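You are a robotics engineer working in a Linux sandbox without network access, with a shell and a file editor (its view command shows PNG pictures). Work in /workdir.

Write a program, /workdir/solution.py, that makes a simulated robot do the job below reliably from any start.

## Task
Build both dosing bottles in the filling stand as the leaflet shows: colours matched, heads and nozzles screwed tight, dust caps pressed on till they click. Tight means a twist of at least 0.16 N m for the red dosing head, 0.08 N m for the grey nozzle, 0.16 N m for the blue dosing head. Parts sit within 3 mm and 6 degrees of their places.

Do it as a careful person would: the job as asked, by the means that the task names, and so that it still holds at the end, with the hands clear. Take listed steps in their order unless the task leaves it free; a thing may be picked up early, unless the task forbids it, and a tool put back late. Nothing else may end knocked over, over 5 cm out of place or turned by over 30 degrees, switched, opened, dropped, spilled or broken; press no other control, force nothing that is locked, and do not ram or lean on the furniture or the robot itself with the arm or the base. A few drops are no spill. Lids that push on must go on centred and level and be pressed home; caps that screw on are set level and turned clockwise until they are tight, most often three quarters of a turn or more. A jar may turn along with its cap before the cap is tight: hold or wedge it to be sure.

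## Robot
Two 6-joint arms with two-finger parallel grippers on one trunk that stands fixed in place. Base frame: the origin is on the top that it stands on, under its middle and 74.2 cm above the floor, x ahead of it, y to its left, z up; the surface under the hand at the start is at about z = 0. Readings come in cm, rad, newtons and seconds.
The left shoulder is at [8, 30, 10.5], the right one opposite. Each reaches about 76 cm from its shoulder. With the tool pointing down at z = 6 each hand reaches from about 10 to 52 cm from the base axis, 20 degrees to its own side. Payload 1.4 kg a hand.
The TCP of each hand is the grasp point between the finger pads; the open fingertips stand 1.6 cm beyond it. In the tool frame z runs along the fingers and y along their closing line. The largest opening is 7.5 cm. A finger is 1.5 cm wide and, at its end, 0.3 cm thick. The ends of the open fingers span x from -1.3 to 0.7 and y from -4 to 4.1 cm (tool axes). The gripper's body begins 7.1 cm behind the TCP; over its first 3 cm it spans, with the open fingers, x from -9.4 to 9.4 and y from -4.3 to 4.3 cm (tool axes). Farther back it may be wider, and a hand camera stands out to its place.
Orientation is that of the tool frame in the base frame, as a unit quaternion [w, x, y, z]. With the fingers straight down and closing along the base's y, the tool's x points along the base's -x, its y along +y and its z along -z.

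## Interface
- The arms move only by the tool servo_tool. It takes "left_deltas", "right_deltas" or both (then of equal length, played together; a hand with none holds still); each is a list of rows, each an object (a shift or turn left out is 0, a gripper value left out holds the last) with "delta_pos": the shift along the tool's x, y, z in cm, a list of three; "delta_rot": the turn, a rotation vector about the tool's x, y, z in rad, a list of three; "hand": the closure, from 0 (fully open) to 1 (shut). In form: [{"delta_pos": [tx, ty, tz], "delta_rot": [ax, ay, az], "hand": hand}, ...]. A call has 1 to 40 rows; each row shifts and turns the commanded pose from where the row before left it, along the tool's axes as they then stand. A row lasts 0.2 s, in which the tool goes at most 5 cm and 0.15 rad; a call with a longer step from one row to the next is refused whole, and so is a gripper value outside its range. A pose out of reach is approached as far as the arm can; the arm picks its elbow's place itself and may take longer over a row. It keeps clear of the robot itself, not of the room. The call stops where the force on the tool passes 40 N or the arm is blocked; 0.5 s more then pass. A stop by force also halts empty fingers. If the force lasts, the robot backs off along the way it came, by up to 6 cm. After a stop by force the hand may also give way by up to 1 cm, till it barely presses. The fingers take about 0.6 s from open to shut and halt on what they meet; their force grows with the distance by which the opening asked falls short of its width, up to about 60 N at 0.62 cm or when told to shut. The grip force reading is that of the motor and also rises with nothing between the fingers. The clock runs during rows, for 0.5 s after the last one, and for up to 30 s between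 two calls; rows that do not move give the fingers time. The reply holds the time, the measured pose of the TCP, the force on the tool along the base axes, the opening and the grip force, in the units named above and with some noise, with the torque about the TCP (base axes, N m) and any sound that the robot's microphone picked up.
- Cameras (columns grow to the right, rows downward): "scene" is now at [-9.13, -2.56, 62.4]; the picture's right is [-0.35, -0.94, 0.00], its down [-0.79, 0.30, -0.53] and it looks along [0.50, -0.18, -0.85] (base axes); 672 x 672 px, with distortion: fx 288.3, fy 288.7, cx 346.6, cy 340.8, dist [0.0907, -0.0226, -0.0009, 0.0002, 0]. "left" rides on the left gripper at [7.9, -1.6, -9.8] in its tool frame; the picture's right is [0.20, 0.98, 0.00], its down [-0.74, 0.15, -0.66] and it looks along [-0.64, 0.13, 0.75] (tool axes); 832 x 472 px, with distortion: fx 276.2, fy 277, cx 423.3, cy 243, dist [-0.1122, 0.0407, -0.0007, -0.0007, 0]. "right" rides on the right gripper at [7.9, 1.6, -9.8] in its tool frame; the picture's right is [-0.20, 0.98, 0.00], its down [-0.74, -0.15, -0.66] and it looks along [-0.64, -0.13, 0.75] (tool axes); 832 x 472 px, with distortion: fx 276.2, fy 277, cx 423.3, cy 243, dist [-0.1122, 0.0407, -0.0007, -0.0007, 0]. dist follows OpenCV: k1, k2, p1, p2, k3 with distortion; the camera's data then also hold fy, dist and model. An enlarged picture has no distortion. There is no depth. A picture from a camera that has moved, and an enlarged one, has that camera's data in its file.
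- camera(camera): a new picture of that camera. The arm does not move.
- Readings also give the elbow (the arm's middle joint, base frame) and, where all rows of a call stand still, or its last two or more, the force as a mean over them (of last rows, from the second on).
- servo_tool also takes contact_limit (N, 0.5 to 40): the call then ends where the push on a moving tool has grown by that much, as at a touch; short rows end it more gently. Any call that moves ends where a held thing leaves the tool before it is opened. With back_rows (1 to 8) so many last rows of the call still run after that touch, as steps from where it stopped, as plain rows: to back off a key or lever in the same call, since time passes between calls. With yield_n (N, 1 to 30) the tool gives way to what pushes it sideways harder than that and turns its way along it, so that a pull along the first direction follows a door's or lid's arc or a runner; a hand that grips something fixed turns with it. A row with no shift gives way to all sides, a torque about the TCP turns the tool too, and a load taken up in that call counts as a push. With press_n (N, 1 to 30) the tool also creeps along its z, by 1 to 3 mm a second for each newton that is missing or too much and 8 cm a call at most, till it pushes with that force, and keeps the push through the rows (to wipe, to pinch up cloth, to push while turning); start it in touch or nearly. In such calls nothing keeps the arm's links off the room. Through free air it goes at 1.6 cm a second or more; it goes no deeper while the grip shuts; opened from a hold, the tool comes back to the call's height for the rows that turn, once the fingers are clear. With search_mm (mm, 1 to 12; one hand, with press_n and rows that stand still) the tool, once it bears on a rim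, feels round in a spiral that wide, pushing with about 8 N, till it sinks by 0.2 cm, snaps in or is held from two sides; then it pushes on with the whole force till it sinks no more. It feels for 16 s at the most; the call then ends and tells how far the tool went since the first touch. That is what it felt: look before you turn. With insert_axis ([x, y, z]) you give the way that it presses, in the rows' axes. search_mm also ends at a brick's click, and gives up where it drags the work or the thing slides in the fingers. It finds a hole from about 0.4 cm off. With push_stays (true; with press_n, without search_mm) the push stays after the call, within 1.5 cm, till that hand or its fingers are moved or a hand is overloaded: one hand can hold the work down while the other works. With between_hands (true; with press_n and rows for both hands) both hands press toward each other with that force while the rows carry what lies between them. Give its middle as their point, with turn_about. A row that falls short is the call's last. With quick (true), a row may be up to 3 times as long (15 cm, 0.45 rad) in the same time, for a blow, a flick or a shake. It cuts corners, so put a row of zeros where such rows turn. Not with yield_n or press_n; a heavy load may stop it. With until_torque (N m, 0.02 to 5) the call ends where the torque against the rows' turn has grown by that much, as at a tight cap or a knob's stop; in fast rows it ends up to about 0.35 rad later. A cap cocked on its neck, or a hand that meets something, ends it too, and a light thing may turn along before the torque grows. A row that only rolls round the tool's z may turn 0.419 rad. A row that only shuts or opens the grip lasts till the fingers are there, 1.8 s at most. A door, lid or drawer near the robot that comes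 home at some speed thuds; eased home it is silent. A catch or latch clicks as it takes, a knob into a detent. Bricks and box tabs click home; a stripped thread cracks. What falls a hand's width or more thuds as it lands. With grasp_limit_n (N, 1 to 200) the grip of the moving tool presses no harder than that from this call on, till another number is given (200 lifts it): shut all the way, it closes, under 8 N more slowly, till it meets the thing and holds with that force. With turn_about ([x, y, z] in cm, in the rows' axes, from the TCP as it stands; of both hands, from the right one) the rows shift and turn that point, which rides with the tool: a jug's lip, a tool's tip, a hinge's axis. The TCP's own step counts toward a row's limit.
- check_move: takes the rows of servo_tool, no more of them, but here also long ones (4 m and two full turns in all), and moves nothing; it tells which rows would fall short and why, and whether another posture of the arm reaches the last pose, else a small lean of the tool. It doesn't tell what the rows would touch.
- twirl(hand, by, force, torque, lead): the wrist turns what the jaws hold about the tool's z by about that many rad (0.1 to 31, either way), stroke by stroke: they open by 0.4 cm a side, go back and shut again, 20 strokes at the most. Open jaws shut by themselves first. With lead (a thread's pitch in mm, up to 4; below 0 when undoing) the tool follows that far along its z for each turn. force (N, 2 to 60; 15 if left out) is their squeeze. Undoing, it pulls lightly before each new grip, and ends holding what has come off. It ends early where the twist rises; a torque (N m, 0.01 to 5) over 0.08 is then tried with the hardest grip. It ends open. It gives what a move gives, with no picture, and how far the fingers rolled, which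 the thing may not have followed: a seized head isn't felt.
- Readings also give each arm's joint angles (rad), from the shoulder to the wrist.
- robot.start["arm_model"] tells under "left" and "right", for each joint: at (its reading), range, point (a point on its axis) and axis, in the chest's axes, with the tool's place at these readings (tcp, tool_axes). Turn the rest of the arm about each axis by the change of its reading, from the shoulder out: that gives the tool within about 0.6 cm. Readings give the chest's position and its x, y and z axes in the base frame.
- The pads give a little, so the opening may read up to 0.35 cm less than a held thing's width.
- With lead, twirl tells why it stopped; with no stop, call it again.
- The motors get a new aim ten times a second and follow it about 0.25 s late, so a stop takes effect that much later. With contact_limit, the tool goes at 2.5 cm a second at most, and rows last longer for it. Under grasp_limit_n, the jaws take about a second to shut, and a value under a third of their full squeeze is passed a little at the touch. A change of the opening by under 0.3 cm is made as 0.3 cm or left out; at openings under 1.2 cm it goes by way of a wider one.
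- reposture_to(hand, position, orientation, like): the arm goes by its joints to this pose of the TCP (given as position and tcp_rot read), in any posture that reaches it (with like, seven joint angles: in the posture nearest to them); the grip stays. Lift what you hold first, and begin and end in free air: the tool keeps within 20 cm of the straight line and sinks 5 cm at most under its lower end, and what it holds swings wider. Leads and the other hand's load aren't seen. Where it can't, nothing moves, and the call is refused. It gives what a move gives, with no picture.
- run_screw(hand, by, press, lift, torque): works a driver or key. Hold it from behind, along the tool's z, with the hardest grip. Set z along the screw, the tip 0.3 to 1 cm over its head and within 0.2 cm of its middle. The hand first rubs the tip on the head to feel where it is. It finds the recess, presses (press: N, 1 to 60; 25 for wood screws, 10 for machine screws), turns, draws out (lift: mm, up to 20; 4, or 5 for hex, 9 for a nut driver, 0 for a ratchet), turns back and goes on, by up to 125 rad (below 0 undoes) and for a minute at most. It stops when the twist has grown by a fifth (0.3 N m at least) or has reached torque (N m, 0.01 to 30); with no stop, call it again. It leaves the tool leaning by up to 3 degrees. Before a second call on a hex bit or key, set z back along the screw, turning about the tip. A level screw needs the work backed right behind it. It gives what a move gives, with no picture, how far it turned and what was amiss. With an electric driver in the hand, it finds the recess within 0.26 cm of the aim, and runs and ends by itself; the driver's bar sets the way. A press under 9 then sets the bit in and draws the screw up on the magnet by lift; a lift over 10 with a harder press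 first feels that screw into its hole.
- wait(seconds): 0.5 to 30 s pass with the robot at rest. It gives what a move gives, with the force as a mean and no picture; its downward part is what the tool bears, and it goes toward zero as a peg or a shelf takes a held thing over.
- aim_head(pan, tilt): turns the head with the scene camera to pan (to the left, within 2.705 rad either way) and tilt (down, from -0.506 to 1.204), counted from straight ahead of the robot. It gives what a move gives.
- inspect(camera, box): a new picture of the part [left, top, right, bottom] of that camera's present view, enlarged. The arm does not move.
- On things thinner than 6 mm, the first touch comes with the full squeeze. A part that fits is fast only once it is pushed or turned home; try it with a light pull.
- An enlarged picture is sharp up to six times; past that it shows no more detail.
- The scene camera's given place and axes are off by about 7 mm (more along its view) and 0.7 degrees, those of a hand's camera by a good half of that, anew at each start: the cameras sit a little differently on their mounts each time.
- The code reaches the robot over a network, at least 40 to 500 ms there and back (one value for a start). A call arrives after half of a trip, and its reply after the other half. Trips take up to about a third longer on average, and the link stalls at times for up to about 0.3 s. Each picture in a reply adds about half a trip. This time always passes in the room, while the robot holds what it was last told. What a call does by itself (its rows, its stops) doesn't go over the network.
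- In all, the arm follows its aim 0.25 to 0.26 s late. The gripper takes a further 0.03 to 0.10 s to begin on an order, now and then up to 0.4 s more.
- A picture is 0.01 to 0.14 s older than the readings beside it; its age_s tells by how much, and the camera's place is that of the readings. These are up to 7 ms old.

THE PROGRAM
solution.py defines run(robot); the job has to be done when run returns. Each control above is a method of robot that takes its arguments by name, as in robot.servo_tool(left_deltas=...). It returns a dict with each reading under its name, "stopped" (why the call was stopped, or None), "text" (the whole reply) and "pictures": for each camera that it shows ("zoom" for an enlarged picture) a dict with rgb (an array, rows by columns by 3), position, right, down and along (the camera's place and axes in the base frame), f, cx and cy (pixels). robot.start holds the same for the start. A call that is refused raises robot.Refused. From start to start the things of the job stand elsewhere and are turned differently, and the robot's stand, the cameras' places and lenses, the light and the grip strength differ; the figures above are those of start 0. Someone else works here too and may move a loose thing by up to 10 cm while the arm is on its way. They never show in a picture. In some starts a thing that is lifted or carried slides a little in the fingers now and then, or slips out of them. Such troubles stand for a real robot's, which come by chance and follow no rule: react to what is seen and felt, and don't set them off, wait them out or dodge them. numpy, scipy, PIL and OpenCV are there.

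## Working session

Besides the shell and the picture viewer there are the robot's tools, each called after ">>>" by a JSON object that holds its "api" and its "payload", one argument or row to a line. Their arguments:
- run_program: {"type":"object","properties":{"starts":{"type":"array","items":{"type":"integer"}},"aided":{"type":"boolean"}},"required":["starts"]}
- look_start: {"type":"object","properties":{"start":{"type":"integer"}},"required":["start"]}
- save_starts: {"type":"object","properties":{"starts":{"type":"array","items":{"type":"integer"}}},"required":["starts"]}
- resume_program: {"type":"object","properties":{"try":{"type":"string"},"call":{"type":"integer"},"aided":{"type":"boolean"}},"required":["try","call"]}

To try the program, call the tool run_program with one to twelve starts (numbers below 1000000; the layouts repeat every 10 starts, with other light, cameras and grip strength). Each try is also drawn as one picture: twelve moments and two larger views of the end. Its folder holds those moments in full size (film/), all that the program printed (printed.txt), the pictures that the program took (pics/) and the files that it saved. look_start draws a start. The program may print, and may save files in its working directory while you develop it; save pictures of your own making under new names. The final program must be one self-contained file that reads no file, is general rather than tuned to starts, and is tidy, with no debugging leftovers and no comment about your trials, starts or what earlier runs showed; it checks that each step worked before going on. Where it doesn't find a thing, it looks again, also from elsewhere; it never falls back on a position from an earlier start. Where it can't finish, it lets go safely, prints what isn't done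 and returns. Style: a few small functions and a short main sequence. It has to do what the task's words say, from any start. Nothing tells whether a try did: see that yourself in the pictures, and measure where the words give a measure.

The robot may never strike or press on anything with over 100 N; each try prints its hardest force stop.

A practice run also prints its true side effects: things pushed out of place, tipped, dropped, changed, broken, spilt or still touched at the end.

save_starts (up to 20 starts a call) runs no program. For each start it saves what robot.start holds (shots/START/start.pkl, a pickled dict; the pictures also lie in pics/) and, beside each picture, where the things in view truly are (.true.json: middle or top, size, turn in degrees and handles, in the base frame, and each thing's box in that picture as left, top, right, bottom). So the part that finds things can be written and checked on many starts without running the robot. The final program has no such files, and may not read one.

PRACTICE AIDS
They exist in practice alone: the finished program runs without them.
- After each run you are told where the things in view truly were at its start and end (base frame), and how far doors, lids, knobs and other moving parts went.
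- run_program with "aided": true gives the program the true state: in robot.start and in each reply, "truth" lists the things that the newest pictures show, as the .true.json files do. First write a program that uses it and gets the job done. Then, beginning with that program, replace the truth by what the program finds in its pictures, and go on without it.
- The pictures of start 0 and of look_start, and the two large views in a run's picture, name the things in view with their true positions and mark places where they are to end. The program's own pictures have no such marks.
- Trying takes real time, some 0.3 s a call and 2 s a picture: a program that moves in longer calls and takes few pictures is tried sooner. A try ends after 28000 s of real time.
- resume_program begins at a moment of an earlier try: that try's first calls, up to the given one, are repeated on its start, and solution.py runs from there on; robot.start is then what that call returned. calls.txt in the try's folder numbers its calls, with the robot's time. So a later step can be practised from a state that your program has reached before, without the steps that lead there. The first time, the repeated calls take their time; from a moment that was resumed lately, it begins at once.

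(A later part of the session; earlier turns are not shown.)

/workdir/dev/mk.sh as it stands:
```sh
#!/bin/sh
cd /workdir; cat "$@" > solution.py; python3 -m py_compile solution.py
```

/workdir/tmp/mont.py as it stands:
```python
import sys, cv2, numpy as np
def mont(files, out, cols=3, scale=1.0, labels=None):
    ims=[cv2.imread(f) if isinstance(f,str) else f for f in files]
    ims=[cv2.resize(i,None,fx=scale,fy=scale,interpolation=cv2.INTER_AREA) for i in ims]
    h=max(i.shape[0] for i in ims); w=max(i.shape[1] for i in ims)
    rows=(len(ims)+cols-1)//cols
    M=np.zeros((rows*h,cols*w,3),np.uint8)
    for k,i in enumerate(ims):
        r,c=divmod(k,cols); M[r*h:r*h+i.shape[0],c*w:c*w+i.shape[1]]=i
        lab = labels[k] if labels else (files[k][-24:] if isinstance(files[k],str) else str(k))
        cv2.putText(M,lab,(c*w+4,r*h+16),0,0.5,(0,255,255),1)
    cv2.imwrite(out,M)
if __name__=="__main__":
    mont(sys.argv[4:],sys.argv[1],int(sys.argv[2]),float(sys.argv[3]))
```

```bash
cd /workdir && cat src/p5_bench.py src/p6_job.py
```

```text
# ---------------------------------------------------------------- finding things

# The parts in the leaflet's order. Heights in the stand at which a part's foot enters, comes to rest and
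# is home; the height over its foot at which it is gripped, the squeeze, and the opening that results.
Part = namedtuple("Part", "enters rests home grip squeeze width")
PARTS = {
    "bottle": Part(2.8, 0.8, 0.8, 3.4, 55, 3.87),
    "guide": Part(10.0, 9.0, 9.0, 1.95, 30, 1.27),
    "pin": Part(11.2, 8.6, 8.6, 3.3, 25, 1.07),
    "head": Part(10.3, 9.4, 8.8, 1.0, 45, 3.47),
    "collar": Part(12.7, 10.85, 10.85, 0.65, 25, 3.82),
    "nozzle": Part(14.2, 13.5, 13.0, 0.7, 40, 2.14),
    "cap": Part(12.7, 11.8, 11.7, 1.4, 40, 3.1),
}
TRAY = 0.4
UNSURVEYED = [(np.zeros(3), np.inf, 9.8)]


class Bench:
    """What is known of the stand, the loose parts and the two stacks in the stand's pockets."""

    def __init__(self, stand):
        self.stand = Thing(Stand(), stand)
        self.loose = {}
        self.built = {colour: [] for colour in Stand.POCKETS}

    def pocket(self, colour):
        return self.stand.pose @ shift(Stand.POCKETS[colour] * X)

    def stack(self, colour):
        shape = lathe(colour, *[(kind, PARTS[kind].home) for kind in self.built[colour]] or [("nothing", 0)])
        return Thing(shape, self.pocket(colour), (0.07, 0.07, 0.02, 0.008, 0.008, 0))

    def around(self, colour):
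        return [self.stand] + [self.stack(other) for other in self.built if other != colour]

    def obstacles(self, but=(), stray=0):
        """All but the given things, with the loose ones widened by how far they may have been moved."""
        found = [(apply(self.stand.pose, x * X), 5, Stand.TOP) for x in (-6.5, 0, 6.5)]
        for colour in self.built:
            if colour not in but:
                found.append((self.stack(colour).place, 2, self.stack(colour).shape.height))
        return found + [(thing.place, thing.shape.radius + stray, thing.place[2] + thing.shape.height)
                        for key, thing in self.loose.items() if key not in but]


def outward(arm, radius, angle, height, lean):
    """A pose over the table, in polar coordinates round the arm's foot."""
    return arm.base @ turn(angle * Z) @ shift([radius, 0, height]) @ pointing(lean)


def park(arm, obstacles):
    arm.travel(outward(arm, 20, 1.3 * np.sign(arm.foot[1, 3]), 18, 0.2), obstacles)


def view(arm, point, distance, lean, roll, obstacles):
    """A picture taken with the fingers aimed at a point; None if the arm cannot get there."""
    goal = arm.over(arm.facing(point, roll) @ pointing(lean) @ shift(-distance * Z), obstacles)
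    if not arm.allows([shift(1.5 * Z) @ goal, goal]):
        return None
    arm.travel(shift(1.5 * Z) @ goal, obstacles, OPEN)
    arm.move(goal, learn=True)
    return arm.picture()


def sweep(arm):
    """Pictures of all the table before an arm, each with the joint angles at which it was taken."""
    views = []
    for angle in np.linspace(1.3, -1.3, 7) * np.sign(arm.foot[1, 3]):
        arm.travel(outward(arm, 15, angle, 17, 0.12), UNSURVEYED, OPEN)
        views.append((arm.picture(), arm.q))
    return views


def find_stand(arm, views):
    """The stand's pose as the arm's readings have it, seen first in a sweep and then from right above."""
    def candidates(picture, camera, centre, reach):
        return search(picture, camera, Stand(), centre * [1, 1, 0], reach, ANY_YAW, 0.45)

    found = [hit for picture, q in views for hit in candidates(picture, arm.camera(q=q), arm.hand(q)[:3, 3], 32)]
    for _, pose in sorted(found, key=lambda hit: -hit[0])[:3]:
        for roll in (0, 0.9, -0.9):
            picture = view(arm, pose[:3, 3], 16, 0.1, roll, UNSURVEYED)
            for score, closer in candidates(picture, arm.camera(), pose[:3, 3], 6) if picture else ():
                if score > 0.35:
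                    return closer
    return None


def calibrate(bench, arm, seen):
    """Learns an arm's errors from many views of the stand, which it has just seen at this pose."""
    arm.error[FOOT] = untwist(inv(arm.foot) @ bench.stand.pose @ inv(seen) @ arm.foot)
    arm.look_at([bench.stand], arm.picture())
    good = 0
    for aside, distance, lean, roll in ((0, 15, 0.15, 0), (-5, 13, 0, 0.9), (0, 13, 0, 1.6), (0, 15, 0.3, 1.2),
                                        (0, 19, 0.45, 0), (0, 15, 0.3, -1.2), (0, 13, 0, -1.6), (5, 13, 0, -0.9),
                                        (13, 17, 0.1, 0), (-13, 17, 0.1, 0), (0, 13, -0.15, 0)):
        point = apply(arm.facing(bench.stand.place, roll), aside * Y)
        picture = view(arm, point, distance, lean, roll, UNSURVEYED)
        good += bool(picture and arm.look_at([bench.stand], picture))
    if good < 5:
        raise Trouble(f"the {arm.side} arm could not be calibrated")


def loose_shape(colour, kind):
    return lathe(colour, ("holder", 0), ("pin", 0)) if kind == "pin" else lathe(colour, (kind, 0))


def likeliest(shape, views, centre, reach, taken):
    """The place near a centre, off the places taken, at which the views agree best on a shape; or None."""
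    found = [(score, pose[:3, 3]) for picture, camera in views
             for score, pose in search(picture, camera, shape, centre * [1, 1, 0] + TRAY * Z, reach)
             if all(norm((pose[:3, 3] - place)[:2]) > radius + 0.5 for place, radius, _ in taken)]
    if not found:
        return None
    scores, places = map(np.array, zip(*found))
    support = (norm(places[:, None] - places, axis=2) < 1.2) * scores ** 2
    best = support[support.sum(1).argmax()]
    return best @ places / best.sum() if best.sum() > 0.07 else None


def survey(bench, arm, colour, centre):
    """Looks round a place, from several sides, for all loose parts of one colour's kit."""
    kinds = [kind for kind in ("bottle", "head", "cap", "guide", "collar", "nozzle", "pin")
             if kind not in bench.built[colour]]
    obstacles = bench.obstacles(stray=10) + ([] if bench.built[colour] else UNSURVEYED)
    views = []
    for out, aside, roll in ((0, 0, 0), (0, 0, 1.2), (0, 0, -1.2), (0, 0, 0), (-6, 7, 0), (-6, -7, 0),
                             (5, -9, 0.6), (5, 9, -0.6)):
        picture = view(arm, apply(arm.facing(centre), np.array([out, aside, 0])), 13, 0.1, roll, obstacles)
        if not picture:
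            continue
        views.append((picture, arm.camera()))
        for kind in kinds:
            bench.loose.pop((colour, kind), None)
        for kind in kinds:
            shape = loose_shape(colour, kind)
            place = likeliest(shape, views, centre, 15 + 2 * len(views), bench.obstacles())
            if place is not None:
                bench.loose[colour, kind] = Thing(shape, shift(place))
        places = [thing.place for (own, _), thing in bench.loose.items() if own == colour]
        centre = np.mean(places or [centre], axis=0)
        if len(views) >= 3 and len(places) == len(kinds):
            return


def set_up(robot):
    """Finds the stand, calibrates the arm nearest to each pocket, and finds the parts."""
    arms, views, bench = [Arm(robot, side) for side in ("right", "left")], {}, None
    for arm in arms:
        arm.move(shift(2 * Z) @ arm.hand())
        park(arm, UNSURVEYED)
    workers = {}
    for arm in arms:
        if bench and arm not in workers.values():
            continue
        views = sweep(arm)
        seen = find_stand(arm, views)
        if seen is not None and not bench:
            bench = Bench(seen)
            workers = {colour: min(arms, key=lambda a: a.polar(bench.pocket(colour)[:3, 3])[0])
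                       for colour in bench.built}
        if seen is not None and arm in workers.values():
            calibrate(bench, arm, seen)
            views = [(picture, arm.camera(q=q)) for picture, q in views]
            for colour in [colour for colour in workers if workers[colour] is arm]:
                places = [likeliest(lathe(colour, (kind, 0)), views, bench.stand.place, 45, bench.obstacles())
                          for kind in ("head", "cap")]
                places = [place for place in places if place is not None]
                if places:
                    survey(bench, arm, colour, places[0])
        park(arm, UNSURVEYED)
    if not bench or len({colour for colour, _ in bench.loose}) < 2:
        raise Trouble("the stand or the parts were not found")
    return bench, workers


# ---------------------------------------------------------------- handling the parts

ROLLS = sorted(np.arange(-1.5, 1.6, 0.25), key=abs)
FIRM, SLIPPED = (0.06, 0.02, 0.08, 0.005, 0.009, 0), (0.3, 0.03, 0.5, 0.01, 0.15, 0)
NUDGES = [(0, 0), (0, 0), (0.12, 0), (-0.12, 0), (0, 0.1), (0, -0.1), (0.24, 0), (-0.24, 0)]
TORQUES = {"head": 0.16, "nozzle": 0.08}


def girth(pose, radius, *heights):
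    """Points round a pose's axis at some heights."""
    return apply(pose, np.vstack([circle(radius, height, 2)[:, :3] for height in heights]))


def clearance(kind):
    """The opening with which the fingers pass a part."""
    return min(PARTS[kind].width + 2.4, OPEN)


def holds(arm, kind):
    return abs(arm.opening - PARTS[kind].width) < 0.3


def gripping(arm, point, lean, roll):
    """The hand's pose with its pads at a point."""
    return arm.facing(point, roll) @ pointing(lean) @ shift(-PAD)


def choose_grip(bench, arm, colour, kind):
    """The lean and roll with which the hand gets at a loose part."""
    point = bench.loose[colour, kind].place + PARTS[kind].grip * Z
    others = bench.obstacles(but=[(colour, kind)])
    for margin, lean, roll in product((1.0, 0.4), (0.18, 0, 0.32, 0.45), ROLLS):
        grasp = gripping(arm, point, lean, roll)
        if arm.tips(grasp) == 0 and arm.lack(grasp, others, margin, clearance(kind)) <= 0:
            if arm.allows([shift(8 * Z) @ grasp, grasp]):
                return lean, roll
    raise Trouble(f"the hand cannot get at the {kind}")


def sight(bench, arm, colour, kind, reach):
    """Measures where a loose part is; it has to be within reach of where it was last seen."""
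    thing, wide = bench.loose[colour, kind], arm.picture()
    for score, pose in search(wide, arm.camera(), thing.shape, thing.place, reach, step=0.1)[:1]:
        seen = Thing(thing.shape, shift(pose[:3, 3]), (0.2, 0.2, 0.02, 0.005, 0.005, 0))
        zoom = arm.zoom(wide, girth(seen.pose, seen.shape.radius, 0, seen.shape.height))
        if score > 0.15 and arm.look_at([seen], wide, zoom):
            bench.loose[colour, kind] = seen
            return
    raise Trouble(f"the {kind} has been moved")


def pick(bench, arm, colour, kind):
    """Takes a loose part, looking at it from above and once more between the fingers."""
    if (colour, kind) not in bench.loose:
        raise Trouble(f"the {kind} was not found")
    part = PARTS[kind]
    lean, roll = choose_grip(bench, arm, colour, kind)

    def grasp(above=0):
        return gripping(arm, bench.loose[colour, kind].place + (part.grip + above) * Z, lean, roll)

    arm.travel(arm.over(grasp(), bench.obstacles(stray=3), 1.7), bench.obstacles(stray=10), clearance(kind))
    sight(bench, arm, colour, kind, 1.5)
    arm.move(grasp(max(arm.hand()[2, 3] - grasp()[2, 3] - 1, 2)), 0.6)
    arm.move(grasp(0.5), 0.6, learn=True)
    sight(bench, arm, colour, kind, 1.0)
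    arm.move(grasp(), 0.25)
    arm.settle(apply(grasp(), PAD), within=0.07)
    arm.grip(part.squeeze)
    if not holds(arm, kind):
        raise Trouble(f"the {kind} was missed")
    bench.taken_from = bench.loose.pop((colour, kind)).place
    pose = inv(arm.hand()) @ arm.facing(bench.taken_from, roll)
    pose[1, 3] = 0
    arm.held = Thing(lathe(colour, (kind, 0)), pose, held=True, pivot=part.grip)
    arm.move(shift(2.5 * Z) @ arm.hand(), 0.5)


def look_at_stack(bench, arm, colour, kind):
    """Measures how the part lies in the hand and where the stack is; gives the stack's pose."""
    if not holds(arm, kind):
        raise Trouble(f"the {kind} has slipped out")
    stack, wide, held = bench.stack(colour), arm.picture(), arm.held
    region = girth(arm.hand() @ held.pose, held.shape.radius, 0, held.shape.height)
    zoom = arm.zoom(wide, np.vstack([region, girth(stack.pose, 2, PARTS[kind].enters - 1.5)]))
    fits = []
    for held.spread in (FIRM, SLIPPED):
        fits.append(arm.fit([held, stack, *bench.around(colour)], wide, zoom))
    fit = fits[bool(fits[1].matches[0] > fits[0].matches[0] + 0.06)]
    if fit.matches[0] < 0.3 or fit.matches[1 if bench.built[colour] else 2] < 0.3:
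        raise Trouble(f"the {kind} or its place cannot be made out")
    fit.accept()
    return stack.pose


def insert(bench, arm, colour, kind):
    """Carries the held part over its stack and lowers it till it rests; where it catches, tries beside."""
    part, axis = PARTS[kind], bench.pocket(colour)

    def holding(height, roll):
        return arm.facing(apply(axis, height * Z), roll) @ inv(arm.held.pose)

    def fits(roll):
        return (arm.lack(holding(part.rests, roll), bench.obstacles(but=[colour])[3:], 0.8) <= 0
                and arm.allows([holding(top, roll), holding(part.rests, roll)]))

    top = max(bench.stack(colour).shape.height, Stand.TOP) + 1.3
    roll = next(filter(fits, sorted(ROLLS, key=lambda roll: arm.tips(holding(part.enters, roll)))), None)
    if roll is None:
        raise Trouble(f"the hand cannot bring the {kind} to its place")
    arm.travel(holding(top, roll), bench.obstacles(stray=10))
    for out, aside in NUDGES:
        arm.get_in_step(anyway=True)
        axis = look_at_stack(bench, arm, colour, kind)
        arm.glide(line(arm.hand(), holding(top - 0.7, roll), 0.4)
                  + line(holding(top - 0.7, roll), holding(part.enters + 0.4, roll), 0.4), learn=True)
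        axis = look_at_stack(bench, arm, colour, kind)
        axis = shift(arm.facing(axis[:3, 3], roll)[:3, :2] @ [out, aside]) @ axis
        foot = arm.held.place
        arm.settle(apply(axis, part.enters * Z) - 0.33 * arm.dip_way(foot)[0], foot, height=0.15)
        arm.dip(foot, apply(arm.hand(), foot)[2] - part.enters + 0.55)
        if apply(arm.hand(), foot)[2] < part.enters - 0.25:
            arm.move(holding(part.rests - 0.25, roll), 0.3)
            if apply(arm.hand(), foot)[2] < part.rests + 0.3:
                return
        arm.move(holding(top, roll), 0.5)
    raise Trouble(f"the {kind} does not go into its place")


def let_go(arm, kind):
    arm.relax(rows=2)
    arm.relax(clearance(kind), 3)
    arm.held = None


def screw(bench, arm, colour, kind):
    """Turns a part clockwise, stroke by stroke, till the twist is well over the torque asked for.

    The bottle turns along in its pocket unless it is pressed down, so the press grows with the twist.
    """
    part, axis = PARTS[kind], bench.stack(colour).pose
    height, idle, press, tight = part.rests + part.grip, [], 9, 0

    def turning(height, rolls):
        return [gripping(arm, apply(axis, height * Z), lean, roll) for roll in rolls]

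    for span, lean in product((1.5, 1.0, 0.6), (0, 0.1, 0.2)):
        poses = turning(height + 0.3, np.linspace(span, -span, 5))
        if max(map(arm.tips, poses)) == 0 and arm.allows(poses):
            break
    for _ in range(int(15 / span)):
        arm.get_in_step(anyway=True)
        arm.glide(turning(height, [*np.arange(arm.roll(), span, 0.125), span]))
        arm.settle(apply(axis, height * Z), within=0.07, height=0.15)
        arm.grip(part.squeeze)
        if not holds(arm, kind):
            raise Trouble(f"the {kind} is not where it was put")
        for rolls in np.array_split(np.arange(span, -span, -0.1) - 0.1, round(span * 2.5)):
            arm.glide(turning(apply(arm.hand(), PAD)[2], rolls), press=press)
            twist_gain = arm.moment[2] - np.median(idle) if len(idle) > 2 else 0
            if twist_gain < 0.07:
                idle.append(arm.moment[2])
            elif twist_gain < TORQUES[kind] + 0.07:
                press = min(press + 4, 21)
            else:
                tight += 1
            if tight == 2:
                return let_go(arm, kind)
        let_go(arm, kind)
        height = max(height - 0.15 * span * (part.rests - part.home), part.home + part.grip)
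    raise Trouble(f"the {kind} does not get tight")


def press_on(arm):
    """Presses the held cap down till it clicks."""
    arm.heard = ""
    for force in range(8, 27, 3):
        arm.glide([arm.hand()] * 2, press=force)
        if arm.heard:
            return
    raise Trouble("the cap does not click")


def is_seated(bench, arm, colour, kind):
    """Raises the hand and checks in a picture that a part sits where it belongs."""
    stack, shape = bench.stack(colour), lathe(colour, (kind, 0))
    seat = stack.pose @ shift(PARTS[kind].home * Z)
    arm.move(arm.over(arm.hand(), [(stack.place, 2, max(seat[2, 3] + shape.height, stack.shape.height))], 0.6), 0.6)
    wide = arm.picture()
    zoom = arm.zoom(wide, girth(seat, 2, -1, shape.height))
    fit = arm.fit([Thing(shape, seat, (0.08, 0.08, 0.3, 0.03, 0.03, 0)), stack, *bench.around(colour)], wide, zoom)
    change = fit.change(0)
    return fit.matches[0] > 0.3 and norm(change[:3]) < 0.3 and norm(change[3:]) < 0.1


def mount(bench, arm, colour, kind):
    """One step of the leaflet for one bottle."""
    pick(bench, arm, colour, kind)
    insert(bench, arm, colour, kind)
    if kind == "cap":
        press_on(arm)
    let_go(arm, kind)
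    if kind in TORQUES:
        screw(bench, arm, colour, kind)
    if not is_seated(bench, arm, colour, kind):
        say('NOT SEATED')
    bench.built[colour].append(kind)


def free_hand(bench, arm, kind):
    """Puts a part that is still held back where it came from, and raises the open hand."""
    if arm.held and holds(arm, kind):
        back = arm.facing(bench.taken_from, arm.roll()) @ inv(arm.held.pose)
        arm.travel(shift(Z) @ back, bench.obstacles())
        arm.move(back, 0.3)
    let_go(arm, kind)
    arm.move(arm.over(arm.hand(), bench.obstacles(stray=10)), 0.6)


def mount_with_retries(bench, arm, colour, kind):
    for tries_left in range(3, -1, -1):
        centre = np.mean([thing.place for key, thing in bench.loose.items() if key[0] == colour], axis=0)
        try:
            return mount(bench, arm, colour, kind)
        except Trouble:
            free_hand(bench, arm, kind)
            if not tries_left:
                raise
            survey(bench, arm, colour, centre)


def run(robot):
    bench, workers = set_up(robot)
    for kind, colour in product(PARTS, workers):
        mount_with_retries(bench, workers[colour], colour, kind)
        if len(set(workers.values())) > 1:
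            park(workers[colour], bench.obstacles(stray=10))
    park(workers[colour], bench.obstacles(stray=10))
```

```bash
cd /workdir && cat src/debug.py; cat src/mk.sh; cat tmp/sh.py
```

```text
# ================= development only =================
import pickle, time, os
np.set_printoptions(precision=3, suppress=True, linewidth=220)
LOG = []; TXT = open('log.txt', 'w', buffering=1)
class Spy:
    def __init__(s, robot): s.r = robot; s.n = 0; s.start = robot.start; s.Refused = robot.Refused; s.truth = {}; s.t = 0; s.last = None; s.note(robot.start)
    def note(s, r):
        s.t = r.get('t', s.t)
        if 'truth' in r: s.last = r['truth']
        for k in r:
            if not (k.startswith(('left_', 'right_', 'chest', 'head', 'truth', 'pictures', 'arm_model')) or k in ('t', 'text', 'stopped', 'taken', 'every row is in reach') or 'of its own' in k or 'allow a turn' in k or 'fall short' in k): print('   !! call', s.n, k, str(r[k])[:200], file=TXT)
        if r.get('stopped'): print('   !! call', s.n, 'stopped', r['stopped'], file=TXT)
    def __getattr__(s, name):
        f = getattr(s.r, name)
        def call(**kw):
            s.n += 1; r = f(**kw); s.note(r)
            for c, p in r.get('pictures', {}).items(): p['file'] = '%03d_%s' % (s.n, c)
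            return r
        return call
def say(*a): print('%4d %6.1f' % (SPY.n, SPY.t), *a, file=TXT)
_pinit = Picture.__init__
def pinit(s, data): _pinit(s, data); s.data = data
Picture.__init__ = pinit
def describe(sh): return ('stand',) if isinstance(sh, Stand) else ('fingers', sh.half * 2) if isinstance(sh, Fingers) else ('lathe', sh.colour, sh.pieces)
def short(sh): d = describe(sh); return d[0] if d[0] != 'lathe' else d[2][-1][0] + ('*' if len(d[2]) > 1 else '')
def armstate(a): return {k: (v.copy() if hasattr(v, 'copy') else v) for k, v in vars(a).items() if k not in ('robot', 'held')}
_finit = Fit.__init__
def finit(s, arm, things, *pics):
    rec = dict(n=SPY.n, arm=armstate(arm), things=[(describe(t.shape), t.pose.copy(), t.spread, t.held, t.pivot) for t in things], pics=[p.data['file'] for p in pics], truth=SPY.last)
    _finit(s, arm, things, *pics); rec.update(state=s.state, matches=s.matches, accepted=False); s.rec = rec; LOG.append(rec)
    d = s.state[len(arm.error):].reshape(-1, 6)
    say('fit', ' | '.join('%s %.2f' % (short(t.shape), m) + (' %s %s' % (x[:3].round(2), np.degrees(x[3:5]).round(1)) if np.any(t.spread) else '') for t, m, x in zip(things, s.matches, d)), 'cam', untwist(inv(arm.camera()) @ arm.camera(s.state)).round(3))
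Fit.__init__ = finit
_accept = Fit.accept
def accept(s): s.rec['accepted'] = True; _accept(s)
Fit.accept = accept
_picture = Arm.picture
def picture(s): p = _picture(s); LOG.append(dict(n=SPY.n, arm=armstate(s), pics=[p.data['file']], truth=SPY.last)); return p
Arm.picture = picture
def truth_near(point, within, frame=None):
    if not SPY.last or frame is None: return ''
    st = [t for t in SPY.last if t['name'] == 'filling stand']
    if st: SPY.stand = shift([*st[0]['centre'][:2], 0]) @ turn(np.radians(st[0]['yaw']) * Z)
    if not hasattr(SPY, 'stand'): return ''
    to = frame @ inv(SPY.stand); out = []
    for t in SPY.last:
        c = apply(to, np.array(t['centre'], float))
        if norm((c - point)[:2]) < within and 'stand' not in t['name']: out.append('%s d%s z%s t%s y%s' % (t['name'].split()[-1], (c - point)[:2].round(2), t['foot_top_z'][0], t['tilt'], t['yaw']))
    return '; '.join(out)
def traced(owner, name, after=None):
    f = owner[name] if isinstance(owner, dict) else getattr(owner, name)
    def g(*a, **k):
        words = [x for x in a if isinstance(x, str)]
        if not after: say('>>', name, *words)
        try: r = f(*a, **k)
        except Trouble as e: say('!! TROUBLE in', name, e); raise
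        if after: say('  ', name, after(r, *a, **k))
        return r
    if isinstance(owner, dict): owner[name] = g
    else: setattr(owner, name, g)
def state(a): return 'tcp %s F %s Mz %.2f open %.2f' % (a.hand()[:3, 3].round(2), np.array(a.force), a.moment[2], a.opening)
G = globals(); BENCH = []
if 'Bench' in G:
    _binit = Bench.__init__
    def binit(s, st): _binit(s, st); BENCH.append(s)
    Bench.__init__ = binit
    def near(p, within=2): return truth_near(p, within, BENCH[0].stand.pose) if BENCH else ''
    for n in ('sweep', 'calibrate', 'pick', 'insert', 'screw', 'press_on', 'mount', 'free_hand'): traced(G, n)
    traced(G, 'find_stand', lambda r, *a: None if r is None else untwist(r))
    traced(G, 'survey', lambda r, b, a, c, *x: ' '.join('%s %s' % (k[1], t.place[:2].round(1)) for k, t in b.loose.items() if k[0] == c))
    traced(G, 'choose_grip', lambda r, *a: np.array(r))
    traced(G, 'sight', lambda r, b, a, c, k, *x: '%s %s %s | %s' % (r, b.loose[c, k].place.round(2), state(a), near(b.loose[c, k].place)))
    traced(G, 'look_at_stack', lambda r, b, a, c, k: 'held %s foot-axis %s | %s' % (untwist(a.held.pose @ DOWN).round(3), (apply(a.hand(), a.held.place) - r[:3, 3]).round(2), near(r[:3, 3], 2.5)))
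    traced(G, 'is_seated', lambda r, b, a, c, k: '%s | %s' % (r, near(b.pocket(c)[:3, 3], 2.5)))
    traced(Arm, 'settle', lambda r, a, goal, point=PAD, **k: 'miss %s' % (apply(a.hand(), point) - goal).round(2))
    traced(Arm, 'dip', lambda r, a, point, d: 'foot %s %s' % (apply(a.hand(), point).round(2), state(a)))
    traced(Arm, 'grip', lambda r, a, f: state(a))
    traced(Arm, 'glide', lambda r, a, poses, *x, **k: '%s miss %s %s%s' % (k.get('press', ''), (a.hand() - poses[-1])[:3, 3].round(2), state(a), ' foot %.2f' % apply(a.hand(), a.held.place)[2] if a.held else ''))
PHOTO = True
if 'Bench' in G and PHOTO:
    _insert = insert
    def insert(bench, arm, colour, kind):
        _insert(bench, arm, colour, kind)
        stack, wide, held = bench.stack(colour), arm.picture(), arm.held
        zoom = arm.zoom(wide, np.vstack([girth(arm.hand() @ held.pose, held.shape.radius, 0, held.shape.height), girth(stack.pose, 2, PARTS[kind].enters - 1.5)]))
        held.spread = FIRM; fit = arm.fit([held, stack, *bench.around(colour)], wide, zoom); fit.rec['resting'] = PARTS[kind].rests
        foot = (inv(fit.in_camera(1, fit.state)) @ fit.in_camera(0, fit.state))[:3, 3] - PARTS[kind].rests * Z
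        say('RESTING', kind, 'out/side/up', (inv(arm.facing(stack.place, arm.roll()))[:3, :3] @ stack.pose[:3, :3] @ foot).round(2), 'Fz', arm.force[2], near(stack.place, 2.5).split(';')[-1])
    _mount = mount
    def mount(bench, arm, colour, kind):
        _mount(bench, arm, colour, kind); say('>> photos')
        stack = bench.stack(colour); top = stack.shape.height
        for dist, lean, roll in ((3, .4, .5),)[:kind in ('collar', 'nozzle', 'cap')]:
            try: wide = view(arm, stack.place + (top - 1) * Z, dist, lean, roll, bench.obstacles(stray=3))
            except Trouble: wide = None
            if wide:
                stack = bench.stack(colour); zoom = arm.zoom(wide, girth(stack.pose, 2, max(top - 7, 2), top))
                arm.fit([stack, *bench.around(colour)], wide, zoom)
_run = run
def run(robot):
    global SPY
    SPY = Spy(robot); t0 = time.process_time()
    try: _run(SPY)
    except Trouble as e: say('!! GAVE UP', e); print('gave up', e)
    finally: pickle.dump(LOG, open('log.pkl', 'wb')); say('cpu %.0f' % (time.process_time() - t0))
#!/bin/sh
# mk.sh task.py [extra...]  -> solution.py
cd /workdir/src; cat p1_geometry.py p2_shapes.py p3_vision.py p4_arm.py "$@" > ../solution.py; python3 -m py_compile ../solution.py
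exec(open('src/off.py').read())
# usage: sh.py run n1 n2 ... : overlays of the last fit at those call numbers (zoom if any)
run=sys.argv[1]; L=[r for r in log(run) if 'things' in r]; ims=[]
for n in sys.argv[2:]:
    wide=n.endswith('w'); raw=n.endswith('r'); r=[r for r in L if r['n']==int(n.rstrip('wr'))][-1]
    f,p=refit(run,r); pic=p[0] if wide else p[-1]; print(n,f.matches,[f.change(k).round(2) for k in range(len(f.things)) if np.any(f.things[k].spread)])
    cv2.imwrite(f'tmp/o{len(ims)}.png',draw(pic,[]) if raw else overlay(f,pic)); ims.append(f'tmp/o{len(ims)}.png')
os.system('python3 tmp/mont.py tmp/m.png 2 1 '+' '.join(ims))
```

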